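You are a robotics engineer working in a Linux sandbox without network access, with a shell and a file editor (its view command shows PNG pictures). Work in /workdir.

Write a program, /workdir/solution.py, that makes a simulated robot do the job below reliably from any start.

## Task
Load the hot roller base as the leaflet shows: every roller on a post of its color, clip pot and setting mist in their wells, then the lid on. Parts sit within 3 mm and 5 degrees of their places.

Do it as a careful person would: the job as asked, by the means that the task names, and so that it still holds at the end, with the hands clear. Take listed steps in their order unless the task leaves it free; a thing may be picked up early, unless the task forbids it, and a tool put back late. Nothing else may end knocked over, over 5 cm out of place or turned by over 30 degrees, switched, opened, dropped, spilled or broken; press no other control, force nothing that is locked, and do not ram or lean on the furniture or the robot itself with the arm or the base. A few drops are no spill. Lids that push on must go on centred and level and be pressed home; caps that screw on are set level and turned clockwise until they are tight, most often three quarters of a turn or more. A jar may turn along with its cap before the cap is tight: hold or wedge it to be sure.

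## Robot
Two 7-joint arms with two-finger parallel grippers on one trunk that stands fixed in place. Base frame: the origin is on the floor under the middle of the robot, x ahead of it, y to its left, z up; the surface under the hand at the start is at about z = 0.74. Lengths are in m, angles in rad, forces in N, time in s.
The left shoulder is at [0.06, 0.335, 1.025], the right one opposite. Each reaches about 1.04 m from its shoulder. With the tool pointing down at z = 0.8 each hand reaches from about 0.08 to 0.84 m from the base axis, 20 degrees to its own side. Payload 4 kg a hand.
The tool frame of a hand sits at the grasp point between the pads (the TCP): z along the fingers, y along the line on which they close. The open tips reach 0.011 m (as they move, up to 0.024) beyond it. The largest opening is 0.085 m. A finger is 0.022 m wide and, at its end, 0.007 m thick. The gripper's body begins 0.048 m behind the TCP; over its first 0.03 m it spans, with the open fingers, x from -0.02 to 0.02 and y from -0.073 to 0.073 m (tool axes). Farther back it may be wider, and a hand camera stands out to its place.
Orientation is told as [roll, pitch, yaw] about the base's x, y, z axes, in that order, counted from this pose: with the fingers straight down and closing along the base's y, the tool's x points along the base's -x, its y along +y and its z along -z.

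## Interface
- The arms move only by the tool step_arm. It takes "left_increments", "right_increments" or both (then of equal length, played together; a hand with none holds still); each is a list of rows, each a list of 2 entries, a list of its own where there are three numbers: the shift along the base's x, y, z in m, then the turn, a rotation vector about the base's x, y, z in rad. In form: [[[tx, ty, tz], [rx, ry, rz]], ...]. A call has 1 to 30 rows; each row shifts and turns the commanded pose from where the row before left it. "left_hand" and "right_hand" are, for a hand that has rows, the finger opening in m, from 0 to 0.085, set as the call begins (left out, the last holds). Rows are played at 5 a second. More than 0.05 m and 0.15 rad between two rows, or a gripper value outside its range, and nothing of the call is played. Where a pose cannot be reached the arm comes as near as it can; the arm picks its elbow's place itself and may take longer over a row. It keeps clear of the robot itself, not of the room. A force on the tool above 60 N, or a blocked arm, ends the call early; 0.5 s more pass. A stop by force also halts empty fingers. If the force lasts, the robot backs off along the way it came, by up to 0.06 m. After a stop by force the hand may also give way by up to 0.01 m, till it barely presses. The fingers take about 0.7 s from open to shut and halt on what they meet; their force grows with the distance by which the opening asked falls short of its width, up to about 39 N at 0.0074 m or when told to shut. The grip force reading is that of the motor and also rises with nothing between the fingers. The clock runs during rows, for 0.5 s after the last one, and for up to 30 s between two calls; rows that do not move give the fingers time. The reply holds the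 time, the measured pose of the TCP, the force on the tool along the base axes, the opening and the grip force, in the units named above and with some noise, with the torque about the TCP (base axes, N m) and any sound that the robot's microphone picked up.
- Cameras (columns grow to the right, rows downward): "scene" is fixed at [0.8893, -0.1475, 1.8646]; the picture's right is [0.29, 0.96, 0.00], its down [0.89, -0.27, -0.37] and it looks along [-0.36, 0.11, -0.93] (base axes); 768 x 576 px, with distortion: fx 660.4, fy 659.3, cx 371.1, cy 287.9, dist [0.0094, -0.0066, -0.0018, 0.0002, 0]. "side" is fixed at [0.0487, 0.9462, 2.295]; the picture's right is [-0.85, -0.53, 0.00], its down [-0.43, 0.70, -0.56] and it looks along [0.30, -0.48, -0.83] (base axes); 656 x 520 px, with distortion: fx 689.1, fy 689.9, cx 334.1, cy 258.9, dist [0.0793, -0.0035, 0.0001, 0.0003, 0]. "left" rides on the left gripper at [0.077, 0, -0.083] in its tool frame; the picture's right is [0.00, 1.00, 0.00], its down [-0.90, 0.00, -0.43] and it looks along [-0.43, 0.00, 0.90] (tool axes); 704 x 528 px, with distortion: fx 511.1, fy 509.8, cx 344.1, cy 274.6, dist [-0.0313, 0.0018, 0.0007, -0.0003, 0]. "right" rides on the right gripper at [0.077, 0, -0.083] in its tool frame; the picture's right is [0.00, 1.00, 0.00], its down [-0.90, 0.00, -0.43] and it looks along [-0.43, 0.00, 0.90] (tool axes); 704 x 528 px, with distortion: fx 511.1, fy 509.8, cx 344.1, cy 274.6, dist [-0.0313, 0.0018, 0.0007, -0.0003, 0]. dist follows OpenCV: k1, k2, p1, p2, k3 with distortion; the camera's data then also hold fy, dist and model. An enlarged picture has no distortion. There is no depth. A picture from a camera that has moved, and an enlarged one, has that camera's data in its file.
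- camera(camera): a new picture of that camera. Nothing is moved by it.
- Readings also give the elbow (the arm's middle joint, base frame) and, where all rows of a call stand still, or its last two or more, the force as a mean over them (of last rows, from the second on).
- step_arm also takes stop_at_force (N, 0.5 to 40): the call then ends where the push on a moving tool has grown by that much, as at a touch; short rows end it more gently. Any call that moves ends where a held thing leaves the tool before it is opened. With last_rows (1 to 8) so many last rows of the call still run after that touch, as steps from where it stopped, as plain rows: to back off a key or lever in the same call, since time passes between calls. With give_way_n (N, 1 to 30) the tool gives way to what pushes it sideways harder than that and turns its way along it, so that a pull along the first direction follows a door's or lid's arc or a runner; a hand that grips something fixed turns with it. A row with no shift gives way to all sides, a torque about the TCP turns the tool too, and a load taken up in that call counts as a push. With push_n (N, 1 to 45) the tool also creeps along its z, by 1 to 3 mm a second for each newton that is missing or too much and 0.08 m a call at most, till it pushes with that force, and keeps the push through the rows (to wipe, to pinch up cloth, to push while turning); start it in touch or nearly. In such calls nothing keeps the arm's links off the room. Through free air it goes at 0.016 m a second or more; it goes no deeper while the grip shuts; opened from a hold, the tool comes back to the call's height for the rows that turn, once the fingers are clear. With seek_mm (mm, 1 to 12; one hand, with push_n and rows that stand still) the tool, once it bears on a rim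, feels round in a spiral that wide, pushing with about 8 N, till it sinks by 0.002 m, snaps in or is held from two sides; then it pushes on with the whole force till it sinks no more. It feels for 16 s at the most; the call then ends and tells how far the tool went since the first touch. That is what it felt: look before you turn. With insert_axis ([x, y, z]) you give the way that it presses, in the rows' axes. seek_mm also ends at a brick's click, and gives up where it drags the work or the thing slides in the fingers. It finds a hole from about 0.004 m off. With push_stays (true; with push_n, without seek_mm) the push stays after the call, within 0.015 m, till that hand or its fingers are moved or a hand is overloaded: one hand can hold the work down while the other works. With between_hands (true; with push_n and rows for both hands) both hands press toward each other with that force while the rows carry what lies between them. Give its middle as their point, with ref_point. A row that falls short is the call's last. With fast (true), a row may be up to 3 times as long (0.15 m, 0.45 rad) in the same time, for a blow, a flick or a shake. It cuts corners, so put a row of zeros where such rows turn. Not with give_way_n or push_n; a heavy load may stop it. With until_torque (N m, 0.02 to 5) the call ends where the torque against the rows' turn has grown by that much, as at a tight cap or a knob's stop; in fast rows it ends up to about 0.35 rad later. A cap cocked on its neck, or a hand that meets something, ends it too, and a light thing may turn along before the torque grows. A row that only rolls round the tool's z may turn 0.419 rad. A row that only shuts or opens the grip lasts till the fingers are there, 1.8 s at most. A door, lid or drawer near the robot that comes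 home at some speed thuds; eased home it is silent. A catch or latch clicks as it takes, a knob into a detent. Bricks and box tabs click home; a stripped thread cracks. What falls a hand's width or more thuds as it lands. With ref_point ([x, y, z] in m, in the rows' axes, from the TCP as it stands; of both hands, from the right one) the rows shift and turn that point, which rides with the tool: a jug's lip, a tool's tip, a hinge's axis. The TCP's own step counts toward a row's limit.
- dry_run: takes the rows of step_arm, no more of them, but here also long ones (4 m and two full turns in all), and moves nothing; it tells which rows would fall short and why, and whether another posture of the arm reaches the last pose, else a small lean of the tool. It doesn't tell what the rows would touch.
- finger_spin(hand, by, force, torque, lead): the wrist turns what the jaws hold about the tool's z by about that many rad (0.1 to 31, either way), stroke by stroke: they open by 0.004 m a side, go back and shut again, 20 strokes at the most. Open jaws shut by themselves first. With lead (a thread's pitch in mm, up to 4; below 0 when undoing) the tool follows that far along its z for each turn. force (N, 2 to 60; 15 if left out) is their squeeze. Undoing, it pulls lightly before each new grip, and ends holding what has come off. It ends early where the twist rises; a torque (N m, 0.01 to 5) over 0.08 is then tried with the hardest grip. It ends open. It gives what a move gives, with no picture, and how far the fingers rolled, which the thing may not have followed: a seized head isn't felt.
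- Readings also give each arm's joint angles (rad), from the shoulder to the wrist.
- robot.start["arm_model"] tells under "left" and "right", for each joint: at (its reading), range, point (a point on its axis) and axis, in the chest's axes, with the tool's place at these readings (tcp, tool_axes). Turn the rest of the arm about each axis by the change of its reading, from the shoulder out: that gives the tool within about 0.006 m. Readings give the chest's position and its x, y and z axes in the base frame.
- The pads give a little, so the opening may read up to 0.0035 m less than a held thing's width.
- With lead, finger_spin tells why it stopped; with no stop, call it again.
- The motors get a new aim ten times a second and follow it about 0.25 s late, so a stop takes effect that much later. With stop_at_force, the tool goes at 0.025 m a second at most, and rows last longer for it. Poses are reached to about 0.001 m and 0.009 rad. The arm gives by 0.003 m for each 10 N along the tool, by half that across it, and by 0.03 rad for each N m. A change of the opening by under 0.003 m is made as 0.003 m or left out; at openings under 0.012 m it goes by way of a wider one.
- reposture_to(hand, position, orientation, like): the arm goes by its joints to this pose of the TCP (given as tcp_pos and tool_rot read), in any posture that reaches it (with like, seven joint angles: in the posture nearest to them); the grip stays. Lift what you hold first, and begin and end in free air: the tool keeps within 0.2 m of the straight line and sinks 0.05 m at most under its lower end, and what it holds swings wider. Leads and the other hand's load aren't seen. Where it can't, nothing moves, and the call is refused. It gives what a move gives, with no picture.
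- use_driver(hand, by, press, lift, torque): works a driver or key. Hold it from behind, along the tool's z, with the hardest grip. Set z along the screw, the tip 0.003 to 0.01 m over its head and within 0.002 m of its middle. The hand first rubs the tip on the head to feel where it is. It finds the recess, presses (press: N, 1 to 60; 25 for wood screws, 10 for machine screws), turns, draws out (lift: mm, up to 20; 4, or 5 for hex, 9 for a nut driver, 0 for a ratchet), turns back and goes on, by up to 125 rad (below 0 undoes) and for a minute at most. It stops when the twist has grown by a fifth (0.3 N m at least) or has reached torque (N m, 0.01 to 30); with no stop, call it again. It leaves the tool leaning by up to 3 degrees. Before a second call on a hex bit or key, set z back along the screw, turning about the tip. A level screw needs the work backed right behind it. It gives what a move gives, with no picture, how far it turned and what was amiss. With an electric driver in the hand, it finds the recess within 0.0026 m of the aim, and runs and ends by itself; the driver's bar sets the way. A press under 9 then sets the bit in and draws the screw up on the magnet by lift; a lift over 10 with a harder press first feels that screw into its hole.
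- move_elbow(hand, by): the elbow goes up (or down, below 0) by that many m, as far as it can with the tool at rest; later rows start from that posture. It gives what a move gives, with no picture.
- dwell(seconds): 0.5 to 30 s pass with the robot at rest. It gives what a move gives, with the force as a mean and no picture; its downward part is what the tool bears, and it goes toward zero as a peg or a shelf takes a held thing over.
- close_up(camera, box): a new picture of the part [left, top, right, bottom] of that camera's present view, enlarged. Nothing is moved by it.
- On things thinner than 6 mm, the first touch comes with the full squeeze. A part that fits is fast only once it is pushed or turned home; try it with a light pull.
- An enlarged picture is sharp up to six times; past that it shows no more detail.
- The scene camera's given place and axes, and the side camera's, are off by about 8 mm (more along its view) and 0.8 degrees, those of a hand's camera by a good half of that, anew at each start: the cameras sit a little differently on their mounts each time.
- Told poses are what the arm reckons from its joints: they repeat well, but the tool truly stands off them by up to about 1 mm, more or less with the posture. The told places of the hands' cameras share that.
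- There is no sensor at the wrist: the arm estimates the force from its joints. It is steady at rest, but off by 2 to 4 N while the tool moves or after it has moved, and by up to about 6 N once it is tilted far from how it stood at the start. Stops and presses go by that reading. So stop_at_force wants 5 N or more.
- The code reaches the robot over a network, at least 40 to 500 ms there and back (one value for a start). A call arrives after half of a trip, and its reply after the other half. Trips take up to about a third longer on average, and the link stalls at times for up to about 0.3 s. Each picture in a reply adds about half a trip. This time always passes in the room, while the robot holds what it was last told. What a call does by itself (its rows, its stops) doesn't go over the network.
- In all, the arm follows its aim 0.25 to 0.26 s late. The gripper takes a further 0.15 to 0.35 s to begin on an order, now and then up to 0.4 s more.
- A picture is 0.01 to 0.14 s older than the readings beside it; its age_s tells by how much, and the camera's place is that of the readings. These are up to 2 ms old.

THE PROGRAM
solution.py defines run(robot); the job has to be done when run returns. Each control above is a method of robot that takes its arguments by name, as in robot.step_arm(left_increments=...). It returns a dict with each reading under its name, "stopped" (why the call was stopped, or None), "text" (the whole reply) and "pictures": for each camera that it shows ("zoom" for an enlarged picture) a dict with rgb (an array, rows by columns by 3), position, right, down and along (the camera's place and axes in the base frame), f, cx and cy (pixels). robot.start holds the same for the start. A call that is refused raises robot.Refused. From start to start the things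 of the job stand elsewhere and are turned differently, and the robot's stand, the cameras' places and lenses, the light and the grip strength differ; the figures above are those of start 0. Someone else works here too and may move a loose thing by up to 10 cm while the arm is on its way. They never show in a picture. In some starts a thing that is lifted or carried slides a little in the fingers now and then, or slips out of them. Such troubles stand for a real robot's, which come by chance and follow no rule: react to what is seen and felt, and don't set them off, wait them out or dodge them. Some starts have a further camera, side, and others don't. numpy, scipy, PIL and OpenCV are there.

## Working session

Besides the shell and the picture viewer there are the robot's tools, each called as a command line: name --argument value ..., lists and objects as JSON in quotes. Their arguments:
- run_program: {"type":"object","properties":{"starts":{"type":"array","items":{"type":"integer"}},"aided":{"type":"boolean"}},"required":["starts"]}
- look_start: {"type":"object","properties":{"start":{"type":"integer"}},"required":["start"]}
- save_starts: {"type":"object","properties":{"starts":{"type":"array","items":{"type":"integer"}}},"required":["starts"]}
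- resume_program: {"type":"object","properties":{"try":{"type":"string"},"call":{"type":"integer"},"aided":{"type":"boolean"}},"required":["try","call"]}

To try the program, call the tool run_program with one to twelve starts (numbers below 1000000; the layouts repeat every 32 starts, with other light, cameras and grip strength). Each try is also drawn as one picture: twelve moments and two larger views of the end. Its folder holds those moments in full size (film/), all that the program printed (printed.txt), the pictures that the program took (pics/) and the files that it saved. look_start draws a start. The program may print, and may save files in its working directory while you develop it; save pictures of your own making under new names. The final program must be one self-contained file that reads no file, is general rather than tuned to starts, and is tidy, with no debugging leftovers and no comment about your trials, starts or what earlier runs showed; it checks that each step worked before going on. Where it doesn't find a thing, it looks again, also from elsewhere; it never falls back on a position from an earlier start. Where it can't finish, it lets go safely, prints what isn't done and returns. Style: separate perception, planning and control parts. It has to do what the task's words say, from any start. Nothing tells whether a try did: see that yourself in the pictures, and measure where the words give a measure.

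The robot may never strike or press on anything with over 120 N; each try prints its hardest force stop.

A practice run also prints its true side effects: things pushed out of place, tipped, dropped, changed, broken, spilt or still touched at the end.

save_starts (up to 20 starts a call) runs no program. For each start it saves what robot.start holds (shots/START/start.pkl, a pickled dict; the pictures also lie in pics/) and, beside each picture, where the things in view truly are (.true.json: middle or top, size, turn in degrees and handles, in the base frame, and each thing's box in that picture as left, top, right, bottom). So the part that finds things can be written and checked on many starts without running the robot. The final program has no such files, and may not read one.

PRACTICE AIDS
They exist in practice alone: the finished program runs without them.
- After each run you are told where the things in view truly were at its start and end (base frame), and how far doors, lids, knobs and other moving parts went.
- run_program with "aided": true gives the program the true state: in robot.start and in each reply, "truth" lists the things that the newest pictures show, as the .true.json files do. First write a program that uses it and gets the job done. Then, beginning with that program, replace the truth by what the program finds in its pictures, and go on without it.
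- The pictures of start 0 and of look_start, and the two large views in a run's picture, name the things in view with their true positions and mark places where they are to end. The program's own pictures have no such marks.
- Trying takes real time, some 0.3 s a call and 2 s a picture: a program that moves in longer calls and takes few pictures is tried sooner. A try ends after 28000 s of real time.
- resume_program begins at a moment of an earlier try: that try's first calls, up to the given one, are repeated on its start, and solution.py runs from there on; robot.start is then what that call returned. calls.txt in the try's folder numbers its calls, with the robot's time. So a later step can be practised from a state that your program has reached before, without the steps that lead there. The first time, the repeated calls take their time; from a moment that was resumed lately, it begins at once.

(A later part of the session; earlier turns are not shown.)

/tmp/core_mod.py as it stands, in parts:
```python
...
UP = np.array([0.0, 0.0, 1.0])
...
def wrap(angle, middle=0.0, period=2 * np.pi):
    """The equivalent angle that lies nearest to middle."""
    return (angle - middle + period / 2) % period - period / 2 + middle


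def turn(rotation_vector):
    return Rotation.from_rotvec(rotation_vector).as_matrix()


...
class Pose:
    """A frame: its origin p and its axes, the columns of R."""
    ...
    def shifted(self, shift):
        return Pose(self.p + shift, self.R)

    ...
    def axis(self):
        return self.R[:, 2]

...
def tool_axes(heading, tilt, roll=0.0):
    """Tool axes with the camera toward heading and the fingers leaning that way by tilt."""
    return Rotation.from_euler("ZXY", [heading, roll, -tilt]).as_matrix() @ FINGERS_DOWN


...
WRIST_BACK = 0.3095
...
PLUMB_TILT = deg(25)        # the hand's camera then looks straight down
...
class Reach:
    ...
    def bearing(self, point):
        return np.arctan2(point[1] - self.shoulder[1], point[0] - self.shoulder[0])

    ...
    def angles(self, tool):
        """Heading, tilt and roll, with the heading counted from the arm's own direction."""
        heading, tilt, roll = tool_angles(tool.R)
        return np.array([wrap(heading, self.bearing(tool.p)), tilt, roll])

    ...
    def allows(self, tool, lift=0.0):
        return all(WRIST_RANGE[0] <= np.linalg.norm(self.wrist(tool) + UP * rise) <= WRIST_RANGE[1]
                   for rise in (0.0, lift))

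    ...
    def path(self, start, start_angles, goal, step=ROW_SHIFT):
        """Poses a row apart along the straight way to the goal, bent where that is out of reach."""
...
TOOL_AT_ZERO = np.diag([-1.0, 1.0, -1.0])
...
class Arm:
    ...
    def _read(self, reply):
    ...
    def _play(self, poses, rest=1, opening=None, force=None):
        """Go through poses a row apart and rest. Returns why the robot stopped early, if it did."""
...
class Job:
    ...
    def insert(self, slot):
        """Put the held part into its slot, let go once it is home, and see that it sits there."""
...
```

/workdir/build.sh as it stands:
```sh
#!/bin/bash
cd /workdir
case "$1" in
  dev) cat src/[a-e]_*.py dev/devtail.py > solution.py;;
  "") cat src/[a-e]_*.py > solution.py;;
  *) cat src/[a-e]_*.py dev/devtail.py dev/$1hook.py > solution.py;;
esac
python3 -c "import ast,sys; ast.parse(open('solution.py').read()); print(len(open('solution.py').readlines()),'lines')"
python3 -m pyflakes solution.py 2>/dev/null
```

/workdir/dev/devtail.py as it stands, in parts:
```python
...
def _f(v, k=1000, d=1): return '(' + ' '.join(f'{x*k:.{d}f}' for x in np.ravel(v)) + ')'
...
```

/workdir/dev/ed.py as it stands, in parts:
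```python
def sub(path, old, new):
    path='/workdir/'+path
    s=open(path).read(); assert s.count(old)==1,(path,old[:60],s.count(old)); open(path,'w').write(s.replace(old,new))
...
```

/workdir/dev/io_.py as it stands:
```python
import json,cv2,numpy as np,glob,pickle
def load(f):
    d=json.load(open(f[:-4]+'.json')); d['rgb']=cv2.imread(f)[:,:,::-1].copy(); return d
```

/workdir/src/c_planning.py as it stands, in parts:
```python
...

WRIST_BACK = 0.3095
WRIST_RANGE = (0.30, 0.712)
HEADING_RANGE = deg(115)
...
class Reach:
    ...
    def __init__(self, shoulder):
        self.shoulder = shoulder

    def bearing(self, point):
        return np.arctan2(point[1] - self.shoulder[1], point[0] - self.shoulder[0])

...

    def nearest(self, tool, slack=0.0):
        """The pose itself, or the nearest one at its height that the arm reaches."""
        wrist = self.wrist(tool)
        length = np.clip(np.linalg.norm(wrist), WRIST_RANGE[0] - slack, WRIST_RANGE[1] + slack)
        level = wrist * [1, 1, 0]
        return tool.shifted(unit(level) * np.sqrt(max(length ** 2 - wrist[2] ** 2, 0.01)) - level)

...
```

```bash
cd /workdir; cat dev/ev.sh dev/lg.sh; ls runs | tail -8; cat dev/r1.py; cat dev/lib.py
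```

```text
#!/bin/bash
# ev.sh run from to : recovery events only
dev/lg.sh $1 $2 $3 ${4:-135} | grep -E "PRINT|DROP|TRUTH|locate_part|shares|dot_con|plan_rescue|plan_set_down|choose_spots|lies_as|REFUSED|Error|short|find_patches" | sed -E 's/^\[ ?([0-9]+) [0-9.]+\]/\1/; s/ hot roller| roller//; s/TRUTH/T/'
#!/bin/bash
# lg.sh run from to [width]
awk -v a=$2 -v b=$3 '{n=substr($0,2,index($0,"]")-2); split(n,x," "); if (x[1]+0>=a && x[1]+0<=b) print}' /workdir/runs/$1/log.txt | sed -E 's/ e \([^)]*\)//; s/ j \([^)]*\)//; s/ +/ /g; s/stopped in row ([0-9]+) \((left|right) hand\): the force.*/STOP\1/' | cut -c1-${4:-150}
012_start8
012_start9
013_start32
013_start33
013_start35
013_start38
013_start41
013_start43
import sys; sys.path.insert(0,'/workdir/dev')
from lib import *
NAME={'large hot roller':LARGE,'medium hot roller':MEDIUM,'small hot roller':SMALL,'clip pot':POT,'setting mist':MIST}
def scene_of(s):
    sc=Scene()
    for t in truth(s):
        c=np.array(t['centre'])
        if t['name'] in NAME: k=NAME[t['name']]; sc.things.append(Thing(k,Pose(c+UP*k.height/2)))
        elif 'lid' in t['name']: sc.lid=Pose.level(c+UP*0.054,deg(t['yaw']))
        else: sc.base=Pose.level([*c[:2],0.786],deg(t['yaw']))
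    sc.back=max(p[0] for p in [*sc.base.apply(block(BASE_HALF,0,0)),*(t.pose.p for t in sc.things)])
    return sc
if __name__=='__main__':
  reach=Reach(np.array([0.06,0.335,1.025])); rng=np.random.default_rng(int(sys.argv[1]) if len(sys.argv)>1 else 0)
  for i in range(24):
    s=i%16; sc=scene_of(s); nk=rng.integers(0,14); slot=SLOTS[nk]; k=slot.kind
    for sl in SLOTS[:nk]: sc.filled.add(sl); sc.things.remove(sc.loose(sl.kind)[0])
    t=sc.loose(k)[0]; sc.things.remove(t)
    for _ in range(3000):
        a=rng.uniform(0,7); ax=np.array([np.cos(a),np.sin(a),0]) if i%8!=7 else -UP
        m=(t.pose.p if i%2 else sc.base.p)+rng.normal(size=3)*0.05; m[2]=sc.floor(m)+(k.radius if i%8!=7 else k.height/2)
        th=Thing(k,Pose.along(m+ax*k.height/2,ax))
        pts=np.vstack([th.pose.apply(column(k.radius,-z,-z)) for z in np.linspace(0,k.height,7)]); pts[:,2]=np.maximum(pts[:,2],sc.floor(m)+0.003)
        if Obstacles(sc).clearance(pts)>0: break
    else: continue
    sc.things.append(th); t0=time.time()
    bare=[np.array([x,y,0.744]) for x in np.arange(0.36,0.7,0.02) for y in np.arange(0,0.5,0.02) if x<0.44 or 0.5<x]
    spots=choose_spots(reach,sc,bare); p=plan_rescue(reach,sc,th,spots,[]); txt=''
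    if p:
        sc.things.remove(th); ld=Load(k,p.tool.inverse()@th.pose,th.pose); q=plan_set_down(reach,sc,ld,spots)
        txt=f"pick {np.degrees(reach.angles(p.tool)).round()} w{p.width*1000:.0f} c{p.clearance*1000:.1f} down {q.tool.p.round(2)} {np.degrees(reach.angles(q.tool)).round()} c{q.clearance*1000:.0f} ax {(q.tool@ld.hold).axis.round(1)}"
    print(s,k.name[:5],'B' if sc.on_base(m) else 'T',m[:2].round(2),ax.round(1),len(spots),len(plan_views(reach,sc,m,0.29)),txt,f'{time.time()-t0:.1f}s')
import sys,os,glob,json,pickle,time
sys.path.insert(0,'/workdir/dev')
src=''.join(open(f).read() for f in sorted(glob.glob('/workdir/src/[a-e]_*.py')))
open('/tmp/core_mod.py','w').write(src); sys.path.insert(0,'/tmp')
from core_mod import *
from io_ import load
def mkview(f,mount=np.zeros(6),gains=np.ones(3,np.float32),opening=0.085):
    return View(load(f),mount,gains,opening)
def pics(run,cam): return [f for f in sorted(glob.glob(f'/workdir/runs/{run}/pics/*_{cam}.png')) if '/000_' not in f]
def truth(s):
    th={}
    for f in glob.glob(f'/workdir/shots/{s%32}/pics/*.true.json'):
        for t in json.load(open(f))['things']: th[(t['name'],tuple(t['centre']))]=t
    return list(th.values())
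def draw(view,pose,outline,im=None,col=(0,255,0)):
    im=np.clip(view.rgb[:,:,::-1],0,255).astype(np.uint8).copy() if im is None else im
    for e in outline(pose.local(view.pose.p)):
        for u,v in view.project(pose.apply(e.points)): cv2.circle(im,(int(round(u)),int(round(v))),1,col,-1)
    return im
def sheet(ims,cols,out='/workdir/dev/t.png',s=1.0):
    ims=[cv2.resize(i,None,fx=s,fy=s,interpolation=cv2.INTER_AREA) for i in ims]
    while len(ims)%cols: ims.append(ims[0]*0)
    cv2.imwrite(out,np.vstack([np.hstack(ims[i:i+cols]) for i in range(0,len(ims),cols)]))
def picmap(run):
    d='/workdir/runs/'+run
    calls=[int(l.split()[0]) for l in open(d+'/calls.txt') if l.strip().endswith('camera')]
    fs=[f for f in sorted(glob.glob(d+'/pics/*.png'),key=lambda f:int(os.path.basename(f).split('_')[0])) if '/000_' not in f]
    return dict(zip(calls,fs))
import re
def parse(run):
    """yield dict per camera call: n, side, mount, gains, gap, lines"""
    d='/workdir/runs/'+run; M=picmap(run)
    mount={'left':np.zeros(6),'right':np.zeros(6)}; gains={s:np.ones(3,np.float32) for s in mount}; gap={'left':0.085,'right':0.085}
    out={}; side=None
    for l in open(d+'/log.txt'):
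        m=re.match(r'\[\s*(\d+)\s+([\d.]+)\] (.*)',l)
        if not m: continue
        n,txt=int(m[1]),m[3]
        if txt.startswith('camera'):
            side=txt.split()[1]
            if n in M: out[n]=dict(n=n,side=side,mount=mount[side],gains=gains[side],gap=gap[side],lines=[],file=M[n],run=run)
        elif txt[:2] in('l ','r '):
            g=re.search(r'gap ([\d.]+)',txt)
            if g: gap['left' if txt[0]=='l' else 'right']=float(g[1])
        else:
            t=txt.strip()
            if t.startswith('white_balance'): gains[side]=np.float32(re.search(r'\((.*?)\)',t)[1].split())
            if t.startswith('solve_mount'): mount[side]=np.array(re.search(r'\((.*?)\)',t)[1].split(),float)/1000
            if n in out: out[n]['lines'].append(t)
    return out
def vw(c): return mkview(c['file'],c['mount'],c['gains'],c['gap'])
def nums(t,i=0): return np.array(re.findall(r'\(([-\d. ]+)\)',t)[i].split(),float)
KIND={k.name:k for k in KINDS}
```

```bash
cd /workdir; dev/ev.sh 013_start38 0 9999 125 | grep -vE "shares|dot_con|find_patches|^[0-9]+ T " | cut -c1-120 | head -120
```

```text
138 DROP medium (606.3 203.7 923.7)
138 PRINT the medium: DROPPED; trying again
153 locate_part medium near (618 244 756) -> mid (619.2 244.7 759.1) ax (-0.07 1.00 -0.01)
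155 choose_spots 9 of 45
155 plan_set_down (513.3 4.0 799.0) angles (11 75 0) clear 20.0 ax (0.00 -0.00 1.00)
155 plan_rescue (617.5 268.3 770.4) angles (94 -15 -0) w 31 clear 7.3 stand 75
158 lies_as_known True
163 plan_set_down (504.6 2.5 799.0) angles (11 76 -0) clear 20.0 ax (-0.00 0.00 1.00)
208 DROP medium (694.1 -72.3 923.9)
208 PRINT the medium: DROPPED; trying again
215 locate_part medium near (710 -100 802) -> mid (710.9 -86.6 817.9) ax (0.01 -0.01 1.00)
217 choose_spots 9 of 53
217 plan_set_down (636.5 245.8 805.7) angles (-9 26 -0) clear 20.0 ax (0.00 0.00 1.00)
217 plan_rescue (706.7 -86.4 848.4) angles (-7 25 1) w 31 clear 6.3 stand 26
219 lies_as_known True
223 plan_set_down (636.4 246.3 806.5) angles (-9 25 -0) clear 20.0 ax (0.00 0.00 1.00)
378 DROP small (740.4 -33.7 928.0)
378 PRINT the small: DROPPED; trying again
385 locate_part small near (705 -57 799) -> None
385 locate_part small near (705 -27 799) -> None
385 locate_part small near (714 -17 799) -> None
393 locate_part small near (699 -31 799) -> None
434 locate_part small near (704 -30 799) -> None
468 PRINT the small: none is to be found; trying again
474 locate_part small near (706 -56 799) -> None
474 locate_part small near (705 -27 799) -> None
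474 locate_part small near (722 -11 799) -> mid (703.8 -30.8 818.9) ax (-0.00 -0.02 1.00)
476 choose_spots 8 of 46
476 plan_rescue None
479 choose_spots 1 of 17
479 plan_rescue None
479 PRINT the small: the hand cannot get at a fallen part; trying again
485 locate_part small near (714 -38 799) -> mid (704.0 -16.2 830.0) ax (-0.02 0.65 0.76)
489 choose_spots 2 of 13
489 plan_set_down (407.2 16.0 780.0) angles (-13 71 0) clear 20.0 ax (0.00 -0.00 1.00)
489 plan_rescue (704.1 -21.1 840.3) angles (92 30 0) w 25 clear -0.3 stand 71
491 lies_as_known False
491 PRINT the small: a fallen part has rolled on; trying again
497 locate_part small near (715 -37 799) -> mid (703.6 -31.9 817.7) ax (0.00 -0.00 1.00)
499 choose_spots 3 of 16
499 plan_set_down (530.7 -538.1 806.7) angles (-12 20 0) clear 19.8 ax (-0.00 -0.00 1.00)
499 plan_rescue (702.6 -35.6 849.1) angles (74 20 0) w 25 clear -0.9 stand 20
501 lies_as_known True
505 plan_set_down (530.5 -537.6 807.6) angles (-12 20 1) clear 19.8 ax (0.00 -0.00 1.00)
550 DROP clip pot (735.2 432.0 913.4)
550 PRINT the clip pot: DROPPED; trying again
559 locate_part clip pot near (610 378 765) -> mid (618.9 382.0 767.2) ax (0.52 -0.86 -0.05)
561 choose_spots 6 of 43
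561 plan_set_down (638.6 245.9 780.5) angles (26 58 -0) clear 20.0 ax (0.00 0.00 1.00)
561 plan_rescue (625.3 371.4 773.1) angles (-59 -35 -0) w 50 clear 20.0 stand 58
564 lies_as_known False
564 PRINT the clip pot: a fallen part has rolled on; trying again
573 locate_part clip pot near (613 380 765) -> mid (619.1 383.0 767.2) ax (0.56 -0.83 -0.07)
575 choose_spots 7 of 43
575 plan_set_down None
575 plan_set_down None
575 plan_set_down (653.4 246.4 777.1) angles (-8 4 0) clear 20.0 ax (0.99 -0.15 0.00)
575 plan_rescue (623.6 376.4 774.4) angles (-56 -0 0) w 50 clear 20.0 stand 94
578 lies_as_known True
582 plan_set_down (653.8 246.8 777.9) angles (-8 4 0) clear 20.0 ax (0.99 -0.15 0.00)
596 locate_part clip pot near (647 247 765) -> mid (649.2 247.4 769.5) ax (0.97 -0.12 -0.19)
598 choose_spots 8 of 41
598 plan_set_down (649.4 366.4 777.0) angles (3 11 0) clear 20.0 ax (1.00 0.05 0.00)
598 plan_rescue (657.0 246.5 775.7) angles (-7 -0 -0) w 50 clear 20.0 stand 101
601 lies_as_known True
605 plan_set_down (649.5 366.3 776.6) angles (3 11 0) clear 20.0 ax (1.00 0.05 0.00)
619 locate_part clip pot near (644 366 765) -> mid (645.2 365.4 769.9) ax (0.97 0.08 -0.21)
621 choose_spots 6 of 35
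621 plan_set_down (444.6 -15.1 776.9) angles (-42 12 0) clear 20.0 ax (0.74 -0.67 -0.00)
621 plan_rescue (653.0 366.1 775.9) angles (5 0 0) w 50 clear 20.0 stand 102
624 lies_as_known True
628 plan_set_down (445.1 -14.8 777.5) angles (-42 12 0) clear 20.0 ax (0.74 -0.67 0.00)
642 locate_part clip pot near (441 -12 765) -> mid (444.7 -13.4 768.6) ax (0.74 -0.65 -0.15)
644 choose_spots 8 of 50
644 plan_set_down (635.2 242.9 769.2) angles (26 68 -0) clear 20.0 ax (0.00 0.00 1.00)
644 plan_rescue (446.2 -14.6 775.6) angles (-41 -30 0) w 50 clear 20.0 stand 68
647 lies_as_known True
651 plan_set_down None
651 PRINT the clip pot: there is no room to put a fallen part down; trying again
659 choose_spots 7 of 42
659 plan_set_down None
659 plan_set_down None
659 plan_set_down (665.4 288.4 777.0) angles (-4 8 -0) clear 20.0 ax (1.00 -0.08 0.00)
659 plan_rescue (450.7 -18.6 775.2) angles (-41 -0 -0) w 50 clear 20.0 stand 98
662 lies_as_known False
662 PRINT the clip pot: a fallen part has rolled on; trying again
671 locate_part clip pot near (442 -8 765) -> mid (443.7 -9.2 768.9) ax (0.81 -0.57 -0.16)
673 choose_spots 7 of 47
673 plan_set_down None
673 plan_set_down None
673 plan_set_down (641.9 246.9 777.0) angles (-9 9 0) clear 20.0 ax (0.99 -0.15 -0.00)
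673 plan_rescue (442.1 -8.1 776.9) angles (-35 0 0) w 50 clear 20.0 stand 99
676 lies_as_known True
680 plan_set_down (641.5 247.2 777.7) angles (-9 9 0) clear 20.0 ax (0.99 -0.15 -0.00)
694 locate_part clip pot near (645 249 765) -> mid (646.4 249.2 769.6) ax (0.97 -0.13 -0.20)
696 choose_spots 7 of 34
696 plan_set_down (445.0 -21.8 776.9) angles (-43 12 0) clear 20.0 ax (0.73 -0.68 0.00)
696 plan_rescue (654.1 248.2 775.8) angles (-8 0 -0) w 50 clear 20.0 stand 102
699 lies_as_known True
703 plan_set_down (445.3 -21.1 776.9) angles (-43 12 0) clear 20.0 ax (0.74 -0.67 -0.00)
717 locate_part clip pot near (439 -20 765) -> mid (444.3 -19.9 768.2) ax (0.75 -0.65 -0.13)
719 choose_spots 8 of 45
719 plan_set_down (651.8 278.7 779.3) angles (29 67 -0) clear 20.0 ax (0.00 -0.00 1.00)
719 plan_rescue (453.2 -27.6 773.9) angles (-41 -30 0) w 50 clear 20.0 stand 67
722 lies_as_known True
726 plan_set_down (652.0 287.0 779.5) angles (-40 68 0) clear 20.0 ax (0.00 0.00 1.00)
770 DROP setting mist (754.9 35.7 920.9)
770 PRINT the setting mist: DROPPED; trying again
785 locate_part setting mist near (779 176 755) -> mid (794.7 176.1 755.4) ax (-1.00 0.03 -0.00)
787 choose_spots 9 of 67
787 plan_set_down (448.9 -22.4 782.6) angles (-43 -25 -0) clear 20.0 ax (0.00 0.00 1.00)
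787 plan_rescue (792.4 176.2 765.8) angles (-1 65 0) w 30 clear 13.8 stand -25
790 lies_as_known True
794 plan_set_down (449.6 -22.2 782.3) angles (-43 -25 0) clear 20.0 ax (0.00 -0.00 1.00)
796 PRINT the setting mist: the left arm fell short of a pose; trying again
813 choose_spots 7 of 50
813 plan_set_down (445.4 -22.2 799.3) angles (-43 -25 -0) clear 20.0 ax (-0.00 -0.00 1.00)
813 plan_rescue (775.7 176.6 765.8) angles (-1 65 0) w 30 clear 10.3 stand -25
816 lies_as_known False
816 PRINT the setting mist: a fallen part has rolled on; trying again
```

```bash
cd /workdir; for r in runs/*; do if [ -f $r/printed.txt ]; then n=$(grep -c -i "slipped" $r/printed.txt); if [ $n -gt 0 ]; then echo "$r: $(grep -i slipped $r/printed.txt | tr '\n' '|' | cut -c1-220)"; fi; fi; done; ls runs | wc -l; grep -h "left the tool" runs/*/log.txt | sed -E 's/ e \([^)]*\)//; s/ j \([^)]*\)//' | cut -c1-200
```

```text
runs/010_start13: [141 227s] the large roller: it slipped out of the fingers; trying again|
runs/011_start1: [70 144s] the large roller: it slipped out of the fingers; trying again|
runs/012_start0: [147 202s] the medium roller: it slipped out of the fingers; trying again|
runs/012_start3: [308 415s] the clip pot: it slipped out of the fingers; trying again|
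44
[141  226.7] l 7  (624.3 402.8 923.3) f (-0.2 0.1 0.7) gap 0.0296 stopped in row 7 (left hand): the held thing left the tool; the commanded pose is now the measured one heard: thud stopped in row 7 (l
[ 70  144.1] l 7  (618.5 327.8 922.3) f (0.5 -0.8 -0.6) gap 0.03 stopped in row 7 (left hand): the held thing left the tool; the commanded pose is now the measured one heard: thud stopped in row 7 (le
[147  202.0] l 3  (565.6 -68.7 922.4) f (0.8 0.8 0.6) gap 0.0235 stopped in row 3 (left hand): the held thing left the tool; the commanded pose is now the measured one stopped in row 3 (left hand): th
[308  414.7] l 7  (673.4 558.4 898.4) f (-1.6 0.5 -1.1) gap 0.0435 stopped in row 6 (left hand): the held thing left the tool; the commanded pose is now the measured one stopped in row 6 (left hand): 
```

```bash
cd /workdir; dev/ev.sh 013_start38 550 730 125 | grep -E " T .*pot" | cut -c1-120 | head -20;  dev/ev.sh 013_start38 378 500 125 | grep -E " T |shares" | cut -c1-120 | head -30
```

```text
553 T clip pot [0.621, 0.378, 0.769] yaw -149.0 tilt 90
590 T clip pot [0.652, 0.246, 0.769] yaw -97.0 tilt 90
613 T clip pot [0.648, 0.365, 0.769] yaw -86.0 tilt 90
636 T clip pot [0.445, -0.016, 0.765] yaw -132.0 tilt 90
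659 T clip pot [0.446, -0.012, 0.765] yaw -130.0 tilt 90
688 T clip pot [0.649, 0.248, 0.769] yaw -98.0 tilt 90
711 T clip pot [0.445, -0.023, 0.765] yaw -133.0 tilt 90
381 T small [0.703, -0.033, 0.817] yaw 4.0 tilt 0
385 shares (0.42 0.05)
385 shares (0.42 0.05)
385 shares (0.40 0.04)
393 shares (0.37 0.06)
434 shares (0.45 0.05)
474 shares (0.41 0.04)
474 shares (0.41 0.04)
474 shares (0.98 0.01)
485 shares (0.56 0.04)
497 shares (0.94 0.01)
```

View /workdir/start0/pics/000_side.png

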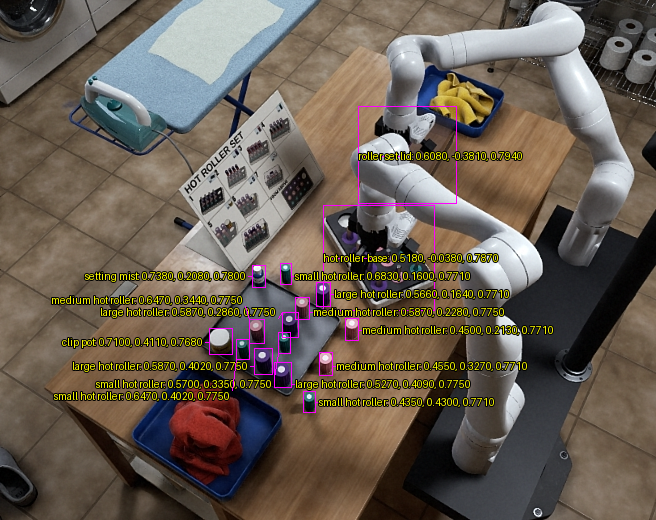

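```bash
cd /workdir; cat dev/s3.py | head -40; grep -h "reposture_to" runs/013_start38/log.txt | head -5; grep -h -A1 -B1 "reposture" runs/013_start38/calls.txt | head -12
```

```text
import sys; sys.path.insert(0,'/workdir/dev')
from lib import *
from multiprocessing import Pool
NAME={'large hot roller':LARGE,'medium hot roller':MEDIUM,'small hot roller':SMALL,'clip pot':POT,'setting mist':MIST}
def scene_of(s):
    sc=Scene()
    for t in truth(s):
        c=np.array(t['centre'])
        if t['name'] in NAME: k=NAME[t['name']]; sc.things.append(Thing(k,Pose(c+UP*k.height/2)))
        elif 'lid' in t['name']: sc.lid=Pose.level(c+UP*0.054,deg(t['yaw']))
    return sc
def work(run):
    P=parse(run); s=int(run.split('start')[1]); sc=scene_of(s); out=[]
    for l in open(f'/workdir/runs/{run}/log.txt'):
        if 'solve_mount' in l: sc.base=Pose.level(nums(l,1)/1000,deg(float(l.split()[-3]))); n0=int(l[1:4])
    for n,c in P.items():
        if any(l.startswith('track_held') for l in c['lines']): break
        if n<n0-10: continue
        v=vw(c); im=None
        for k in KINDS:
            for p in find_patches(v,sc,k):
                im=np.clip(v.rgb[:,:,::-1],0,255).astype(np.uint8).copy() if im is None else im
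                u=tuple(int(x) for x in v.project(p)); cv2.circle(im,u,25,(0,255,0),2); cv2.putText(im,f'{k.colour[:2]} {p[0]:.2f}',u,0,0.8,(0,255,255),2)
        if im is not None: cv2.putText(im,f'{s}:{n}',(5,25),0,1,(0,255,255),2)
        out.append(im)
    return out
if __name__=='__main__':
    runs=[os.path.basename(r) for r in sorted(glob.glob('/workdir/runs/012_*'))]
    with Pool(2) as p: ims=sum(p.map(work,runs),[])
    print(len(ims),sum(i is not None for i in ims)); ims=[i for i in ims if i is not None]
    sheet(ims[::max(1,len(ims)//24)][:24],6,s=0.42)
[  1    7.8] reposture_to left (399.7 550.0 1040.3) j (-1.0 -0.0 -0.4 2.0 -0.0 0.7 0.1) 
[  2   15.6] reposture_to right (399.5 -550.3 1039.7) j (-0.7 -0.0 -0.1 2.0 -0.0 0.7 0.0) 
[ 19   43.3] reposture_to right (400.1 -550.0 1038.9) j (-0.8 -0.0 -0.2 2.0 -0.0 0.7 0.0) 
[410  606.9] reposture_to left (400.3 550.3 1041.2) j (-0.6 -0.0 -0.0 2.0 -0.0 0.7 0.0) 
[445  675.1] reposture_to right (400.1 -549.8 1040.4) j (-1.1 -0.0 -0.5 2.0 -0.0 0.7 0.1) 
1 7.8 s reposture_to
2 15.6 s reposture_to
3 18.8 s step_arm
--
18 39.8 s camera
19 43.3 s reposture_to
20 47.5 s step_arm
--
409 601.5 s camera
410 606.9 s reposture_to
411 608.9 s step_arm
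--
```

```bash
cd /workdir; cat dev/ed.py; cat > /tmp/e1.py <<'EOF'
import sys; sys.path.insert(0,'dev')
from ed import *
sub(C,'''WRIST_BACK = 0.3095
''','''UPPER_ARM, FOREARM, WRIST_BACK = 0.4208, 0.3143, 0.3095
''')
sub(C,'''    def nearest(self, tool, slack=0.0):''','''    def posture(self, tool):
        """The joint angles that take the tool to a pose with the elbow up and the wrist least twisted."""
        x, y, z = self.wrist(tool)
        bend = np.arccos(np.clip((x * x + y * y + z * z - UPPER_ARM ** 2 - FOREARM ** 2) / (2 * UPPER_ARM * FOREARM), -1, 1))
        slope = np.arctan2(np.hypot(x, y), z) - np.arctan2(FOREARM * np.sin(bend), UPPER_ARM + FOREARM * np.cos(bend))
        forearm = Rotation.from_euler("ZY", [np.arctan2(y, x), slope + bend]).as_matrix()
        hand = forearm.T @ tool.R @ turn(UP * np.pi)
        roll, flex, spin = np.arctan2(hand[1, 2], hand[0, 2]), np.arccos(np.clip(hand[2, 2], -1, 1)), np.arctan2(hand[2, 1], -hand[2, 0])
        wrist = min([roll, flex, spin], [wrap(roll + np.pi), -flex, wrap(spin + np.pi)],
                    key=lambda angles: angles[0] ** 2 + angles[2] ** 2)
        return np.array([np.arctan2(y, x), slope, 0.0, bend, *wrist]) * self.senses

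    def nearest(self, tool, slack=0.0):''')
sub(C,'''        self.shoulder = shoulder
''','''        self.shoulder = shoulder
        self.side = np.sign(shoulder[1])
        self.senses = np.array([-self.side, 1, self.side, 1, self.side, 1, self.side])
''')
EOF
python3 /tmp/e1.py
cat > dev/swinghook.py <<'EOF'

def run(robot):
    job = Job(robot); rng = np.random.default_rng(1); out=[]
    for arm in job.arms:
        place = np.array([0.40, arm.reach.side * 0.68, 1.04]); goal = Pose(place, tool_axes(arm.reach.bearing(place), PLUMB_TILT))
        r = robot.reposture_to(hand=arm.side, position=goal.p.tolist(), like=arm.reach.posture(goal).tolist(), orientation=Rotation.from_matrix(goal.R @ TOOL_AT_ZERO).as_euler("xyz").tolist())
        arm._read(r); out.append(f"park {_f(arm.reach.posture(goal),1,2)} {_f(arm.joints,1,2)}")
    for arm in job.arms:
      n = 0; t = r['time_s']
      while n < (45 if arm.side == 'left' else 8):
        p = np.array([rng.uniform(0.4, 0.7), arm.reach.side * rng.uniform(-0.15, 0.55), 1.0])
        goal = Pose(p, tool_axes(arm.reach.bearing(p) + rng.uniform(-3.14, 3.14), rng.uniform(-0.6, 1.35), rng.normal() * 0.1))
        q = arm.reach.posture(goal)
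        if not arm.reach.allows(goal, -0.08) or abs(q[5]) > 1.95 or abs(q[6]) > 2.95 or abs(q[4]) > 2.9 or goal.p[0] - 0.31 * goal.axis[0] > 0.75: continue
        n += 1
        s = f"{_f(p,100,0)} {_f(arm.reach.angles(goal)-[arm.reach.bearing(p),0,0],57.3,0)} like {_f(q,1,1)}"
        try:
            r = robot.reposture_to(hand=arm.side, position=goal.p.tolist(), like=q.tolist(), orientation=Rotation.from_matrix(goal.R @ TOOL_AT_ZERO).as_euler("xyz").tolist())
        except robot.Refused as e:
            out.append(s + ' REFUSED ' + str(e)[:110]); continue
        arm._read(r); s += f" dev {np.abs(arm.joints-q).max():.2f} err {1000*np.linalg.norm(arm.pose.p-p):.0f} t {r['time_s']-t:.1f} {r['stopped'] or ''}"
        poses = [goal.shifted(-UP * 0.02 * i) for i in (1, 2, 3, 4)]
        st = arm._play(poses); s += f" down {1000*np.linalg.norm(arm.pose.p-poses[-1].p):.0f} dev {np.abs(arm.joints-arm.reach.posture(arm.pose)).max():.2f} {st or ''}"
        arm._play([arm.pose.shifted(UP * 0.04 * i) for i in (1, 2)])
        r = robot.dwell(seconds=0.5); t = r['time_s']
        out.append(s)
      place = np.array([0.40, arm.reach.side * 0.68, 1.04]); goal = Pose(place, tool_axes(arm.reach.bearing(place), PLUMB_TILT))
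      r = robot.reposture_to(hand=arm.side, position=goal.p.tolist(), like=arm.reach.posture(goal).tolist(), orientation=Rotation.from_matrix(goal.R @ TOOL_AT_ZERO).as_euler("xyz").tolist())
    open('out.txt', 'w').write('\n'.join(out))
EOF
./build.sh swing
```

```text
def sub(path, old, new):
    path='/workdir/'+path
    s=open(path).read(); assert s.count(old)==1,(path,old[:60],s.count(old)); open(path,'w').write(s.replace(old,new))
def between(path, start, end, new):
    path='/workdir/'+path
    s=open(path).read(); assert s.count(start)==1,(path,start,s.count(start)); i=s.index(start); j=s.index(end,i) if end else len(s); open(path,'w').write(s[:i]+new+s[j:])
A,B,C,D,E='src/a_model.py','src/b_perception.py','src/c_planning.py','src/d_control.py','src/e_job.py'
2296 lines
```

run_program --starts '[0]'

```text
start 0: the program ran to its end; ended at 618 s after 216 calls; force stops 0; side effects: none; picture: runs/014_start0/film.png
truly, at the start (base frame, m): hot roller base middle [0.518, -0.038, 0.787], turned -32.0 degrees; large hot roller middle [0.587, 0.286, 0.775], turned -90.0 degrees; large hot roller middle [0.527, 0.409, 0.775], turned -153.0 degrees; large hot roller middle [0.566, 0.164, 0.771], turned -171.0 degrees; large hot roller middle [0.587, 0.402, 0.775], turned -90.0 degrees; medium hot roller middle [0.647, 0.344, 0.775], turned -90.0 degrees; medium hot roller middle [0.45, 0.213, 0.771], turned 92.0 degrees; medium hot roller middle [0.455, 0.327, 0.771], turned 1.0 degrees; medium hot roller middle [0.587, 0.228, 0.775], turned -90.0 degrees; small hot roller middle [0.57, 0.335, 0.775], turned -34.0 degrees; small hot roller middle [0.647, 0.402, 0.775], turned -90.0 degrees; small hot roller middle [0.435, 0.43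, 0.771], turned -164.0 degrees; small hot roller middle [0.683, 0.16, 0.771], turned 33.0 degrees; clip pot middle [0.71, 0.411, 0.768], turned -19.0 degrees; setting mist middle [0.738, 0.208, 0.78], turned 26.0 degrees; roller set lid middle [0.608, -0.381, 0.794], turned -86.0 degrees
truly, at the end (base frame, m): hot roller base middle [0.518, -0.038, 0.787], turned -32.0 degrees; large hot roller middle [0.587, 0.286, 0.775], turned -90.0 degrees; large hot roller middle [0.527, 0.409, 0.775], turned -153.0 degrees; large hot roller middle [0.566, 0.164, 0.771], turned -171.0 degrees; large hot roller middle [0.587, 0.402, 0.775], turned -90.0 degrees; medium hot roller middle [0.647, 0.344, 0.775], turned -90.0 degrees; medium hot roller middle [0.45, 0.213, 0.771], turned 92.0 degrees; medium hot roller middle [0.455, 0.327, 0.771], turned 1.0 degrees; medium hot roller middle [0.587, 0.228, 0.775], turned -90.0 degrees; small hot roller middle [0.57, 0.335, 0.775], turned -34.0 degrees; small hot roller middle [0.647, 0.402, 0.775], turned -90.0 degrees; small hot roller middle [0.435, 0.43, 0.771], turned -164.0 degrees; small hot roller middle [0.683, 0.16, 0.771], turned 33.0 degrees; clip pot middle [0.71, 0.411, 0.768], turned -19.0 degrees; setting mist middle [0.738, 0.208, 0.78], turned 26.0 degrees; roller set lid middle [0.608, -0.381, 0.794], turned -86.0 degrees
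```

```bash
cd /workdir; cat runs/014_start0/out.txt | cut -c1-170
```

```text
park (-0.79 0.15 0.00 1.81 0.00 0.74 -0.00) (-0.77 0.16 0.04 1.80 -0.02 0.74 0.03)
park (-0.79 0.15 -0.00 1.81 0.00 0.74 0.00) (-0.75 0.16 0.07 1.80 -0.02 0.74 0.03)
(53 43 100) (-33 27 2) like (-0.4 0.2 0.0 1.9 -0.5 0.7 1.1) dev 0.04 err 0 t 3.8  down 1 dev 0.11 
(63 23 100) (-61 54 -3) like (-0.3 0.7 0.0 1.5 -1.0 1.2 2.0) dev 0.02 err 1 t 3.3  down 0 dev 3.13 
(63 5 100) (-5 75 -16) like (0.3 0.6 0.0 2.2 0.4 -1.0 -0.4) dev 0.04 err 0 t 8.6  down 0 dev 0.02 
(62 23 100) (-80 -16 1) like (0.3 0.7 0.0 1.0 0.3 1.5 1.2) dev 0.02 err 0 t 7.9  down 0 dev 0.02 
(43 29 100) (100 34 4) like (0.5 0.4 0.0 1.6 0.5 1.5 -2.2) dev 0.03 err 0 t 10.6  down 0 dev 0.04 
(41 22 100) (-15 -27 1) like (0.4 0.5 0.0 1.4 0.1 1.7 0.2) dev 0.02 err 0 t 7.6  down 0 dev 0.02 
(66 27 100) (-86 59 -1) like (-0.3 1.0 0.0 1.0 -0.9 1.7 2.0) dev 0.02 err 0 t 6.1  down 1 dev 0.03 
(40 30 100) (79 59 1) like (0.8 0.5 0.0 2.0 -2.3 -1.5 0.6) dev 0.02 err 0 t 9.8  down 1 dev 0.02 
(54 48 100) (-28 31 1) like (-0.5 0.2 0.0 1.9 -0.6 0.6 1.1) dev 0.04 err 0 t 6.7  down 0 dev 0.13 
(47 39 100) (-104 59 5) like (-0.6 0.7 0.0 1.5 2.4 -1.7 -0.6) dev 0.03 err 0 t 9.3  down 1 dev 0.04 
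(53 46 100) (48 56 7) like (0.3 0.4 0.0 2.0 -1.9 -1.1 1.0) dev 0.02 err 1 t 14.7  down 1 dev 0.01 
(42 3 100) (95 44 0) like (1.1 0.6 0.0 1.4 0.7 1.5 -2.2) dev 0.03 err 0 t 10.8  down 0 dev 0.04 
(51 14 100) (59 17 4) like (0.6 0.4 0.0 1.5 0.3 1.2 -1.3) dev 0.01 err 1 t 3.4  down 1 dev 0.02 
(65 36 100) (-49 16 15) like (-0.1 0.5 0.0 1.5 -0.1 0.8 0.9) dev 0.05 err 0 t 7.3  down 0 dev 0.03 
(43 -1 100) (-78 1 -3) like (0.7 0.5 0.0 1.3 -0.0 1.4 1.4) dev 0.05 err 1 t 2.7  down 1 dev 0.03 
(57 53 100) (99 54 -1) like (0.0 0.9 0.0 1.0 0.8 1.8 -2.2) dev 0.03 err 0 t 10.9  down 0 dev 0.02 
(58 49 100) (68 22 -6) like (-0.1 0.5 0.0 1.5 0.4 1.0 -1.6) dev 0.02 err 0 t 2.8  down 1 dev 0.06 
(49 39 100) (9 -18 -7) like (-0.2 0.6 0.0 1.3 -0.1 1.6 -0.0) dev 0.01 err 1 t 5.2  down 1 dev 0.02 
(52 6 100) (125 -20 12) like (0.3 0.6 0.0 1.3 -0.4 1.4 -1.9) dev 0.03 err 1 t 6.0  down 0 dev 0.02 
(46 12 100) (-96 60 1) like (-0.0 0.7 0.0 1.4 2.4 -1.7 -0.7) dev 0.01 err 0 t 9.8  down 0 dev 0.01 
(69 29 100) (70 24 -4) like (0.3 0.7 0.0 1.0 0.4 1.3 -1.5) dev 0.02 err 0 t 9.3  down 1 dev 0.01 
(51 30 100) (-43 8 -0) like (0.0 0.3 0.0 1.7 -0.1 1.1 0.9) dev 0.04 err 0 t 7.6  down 1 dev 0.05 
(53 -0 100) (146 -32 -5) like (0.5 0.4 0.0 1.7 -0.5 0.7 -2.0) dev 0.03 err 0 t 8.9  down 1 dev 0.10 
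(59 10 100) (94 -31 7) like (0.1 0.8 0.0 0.9 -0.5 1.6 -1.4) dev 0.01 err 1 t 3.6  down 1 dev 0.01 
(51 18 100) (-134 -10 6) like (0.4 0.3 0.0 1.7 0.1 1.0 2.3) dev 0.04 err 0 t 11.3  down 0 dev 0.02 
(52 40 100) (38 62 12) like (0.5 0.4 0.0 2.2 -1.7 -1.1 0.8) dev 0.02 err 0 t 6.6  down 0 dev 0.03 
(58 5 100) (102 -6 -7) like (0.5 0.6 0.0 1.2 -0.1 1.2 -1.7) dev 0.04 err 0 t 8.0  down 1 dev 0.02 
(69 23 100) (99 25 -4) like (0.4 0.9 0.0 0.6 0.4 1.7 -1.9) dev 0.02 err 1 t 2.2  down 1 dev 0.01 
(41 -2 100) (63 29 -3) like (1.1 0.4 0.0 1.7 0.6 1.0 -1.7) dev 0.02 err 1 t 3.4  down 2 dev 0.02 
(48 -6 100) (-163 -15 -7) like (0.9 0.5 0.0 1.3 0.2 1.1 2.7) dev 0.05 err 1 t 13.2  down 1 dev 0.05 
(60 44 100) (158 -32 -8) like (-0.3 0.3 0.0 1.8 -0.3 0.5 -2.4) dev 0.05 err 0 t 15.2  down 1 dev 0.12 
(51 -8 100) (36 -5 -1) like (0.7 0.9 0.0 0.7 -0.1 1.7 -0.6) dev 0.03 err 1 t 5.9  down 1 dev 0.02 
(49 -8 100) (87 38 -9) like (1.1 0.7 0.0 1.2 0.7 1.4 -2.1) dev 0.03 err 0 t 5.1  down 0 dev 0.06 
(41 15 100) (67 -17 -0) like (0.3 0.4 0.0 1.6 -0.3 1.3 -0.9) dev 0.03 err 1 t 4.2  down 1 dev 0.04 
(41 -9 100) (-102 12 -5) like (0.8 0.7 0.0 1.0 -0.2 1.6 1.9) dev 0.04 err 0 t 8.6  down 1 dev 0.06 
(43 52 100) (91 3 0) like (-0.4 0.3 0.0 1.7 0.1 1.2 -1.7) dev 0.04 err 0 t 10.8  down 1 dev 0.06 
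(52 9 100) (135 12 -4) like (0.6 0.6 0.0 1.1 0.2 1.5 -2.5) dev 0.02 err 1 t 3.3  down 1 dev 0.03 
(68 29 100) (-138 -22 -4) like (0.2 0.6 0.0 1.2 0.4 1.2 2.1) dev 0.01 err 0 t 14.0  down 0 dev 0.02 
(43 29 100) (42 -31 5) like (-0.1 0.5 0.0 1.4 -0.2 1.7 -0.5) dev 0.02 err 0 t 8.5  down 1 dev 0.01 
(64 49 100) (61 43 3) like (0.1 0.6 0.0 1.4 0.8 1.2 -1.8) dev 0.02 err 1 t 4.3  down 0 dev 0.02 
(50 38 100) (-156 -16 2) like (-0.0 0.2 0.0 1.8 0.1 0.9 2.6) dev 0.06 err 0 t 13.3  down 1 dev 0.02 
(57 24 100) (-0 13 -3) like (0.1 0.4 0.0 1.6 -0.1 1.0 0.1) dev 0.03 err 1 t 8.0  down 1 dev 0.03 
(69 17 100) (121 -28 1) like (0.0 0.7 0.0 1.0 -0.5 1.2 -1.8) dev 0.02 err 1 t 6.1  down 0 dev 0.01 
(57 28 100) (-90 10 5) like (-0.0 0.5 0.0 1.4 -0.2 1.2 1.8) dev 0.01 err 0 t 10.9  down 0 dev 0.03 
(59 26 100) (-156 -29 -2) like (0.3 0.3 0.0 1.7 0.5 0.7 2.3) dev 0.02 err 1 t 2.6  down 0 dev 0.07 
(59 12 100) (-155 -25 -1) like (0.6 0.7 -0.0 1.1 -0.3 1.0 -2.5) dev 0.02 err 1 t 7.9  down 1 dev 0.01 
(57 -41 100) (-84 -3 5) like (-0.2 0.5 -0.0 1.4 -0.1 1.2 -1.4) dev 0.02 err 1 t 3.9  down 1 dev 0.02 
(59 1 100) (-92 21 1) like (0.8 0.9 -0.0 0.7 0.4 1.6 -1.8) dev 0.03 err 0 t 3.2  down 0 dev 0.03 
(54 -23 100) (-103 53 1) like (0.6 0.8 -0.0 1.1 0.7 1.8 -2.3) dev 0.02 err 1 t 2.3  down 1 dev 0.01 
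(67 -21 100) (-71 -15 5) like (0.1 0.9 -0.0 0.7 -0.3 1.6 -1.1) dev 0.01 err 0 t 4.3  down 0 dev 0.02 
(51 -29 100) (-1 -30 5) like (0.1 0.8 -0.0 0.9 -0.1 1.9 0.0) dev 0.02 err 0 t 4.0  down 1 dev 0.01 
(42 -43 100) (113 69 -3) like (-0.8 0.8 -0.0 1.5 2.5 -1.9 -0.5) dev 0.01 err 0 t 13.7  down 1 dev 0.01 
(45 -16 100) (-22 36 0) like (0.7 0.0 -0.0 2.2 0.8 0.5 -1.3) dev 0.14 err 0 t 7.8  down 1 dev 3.14 
```

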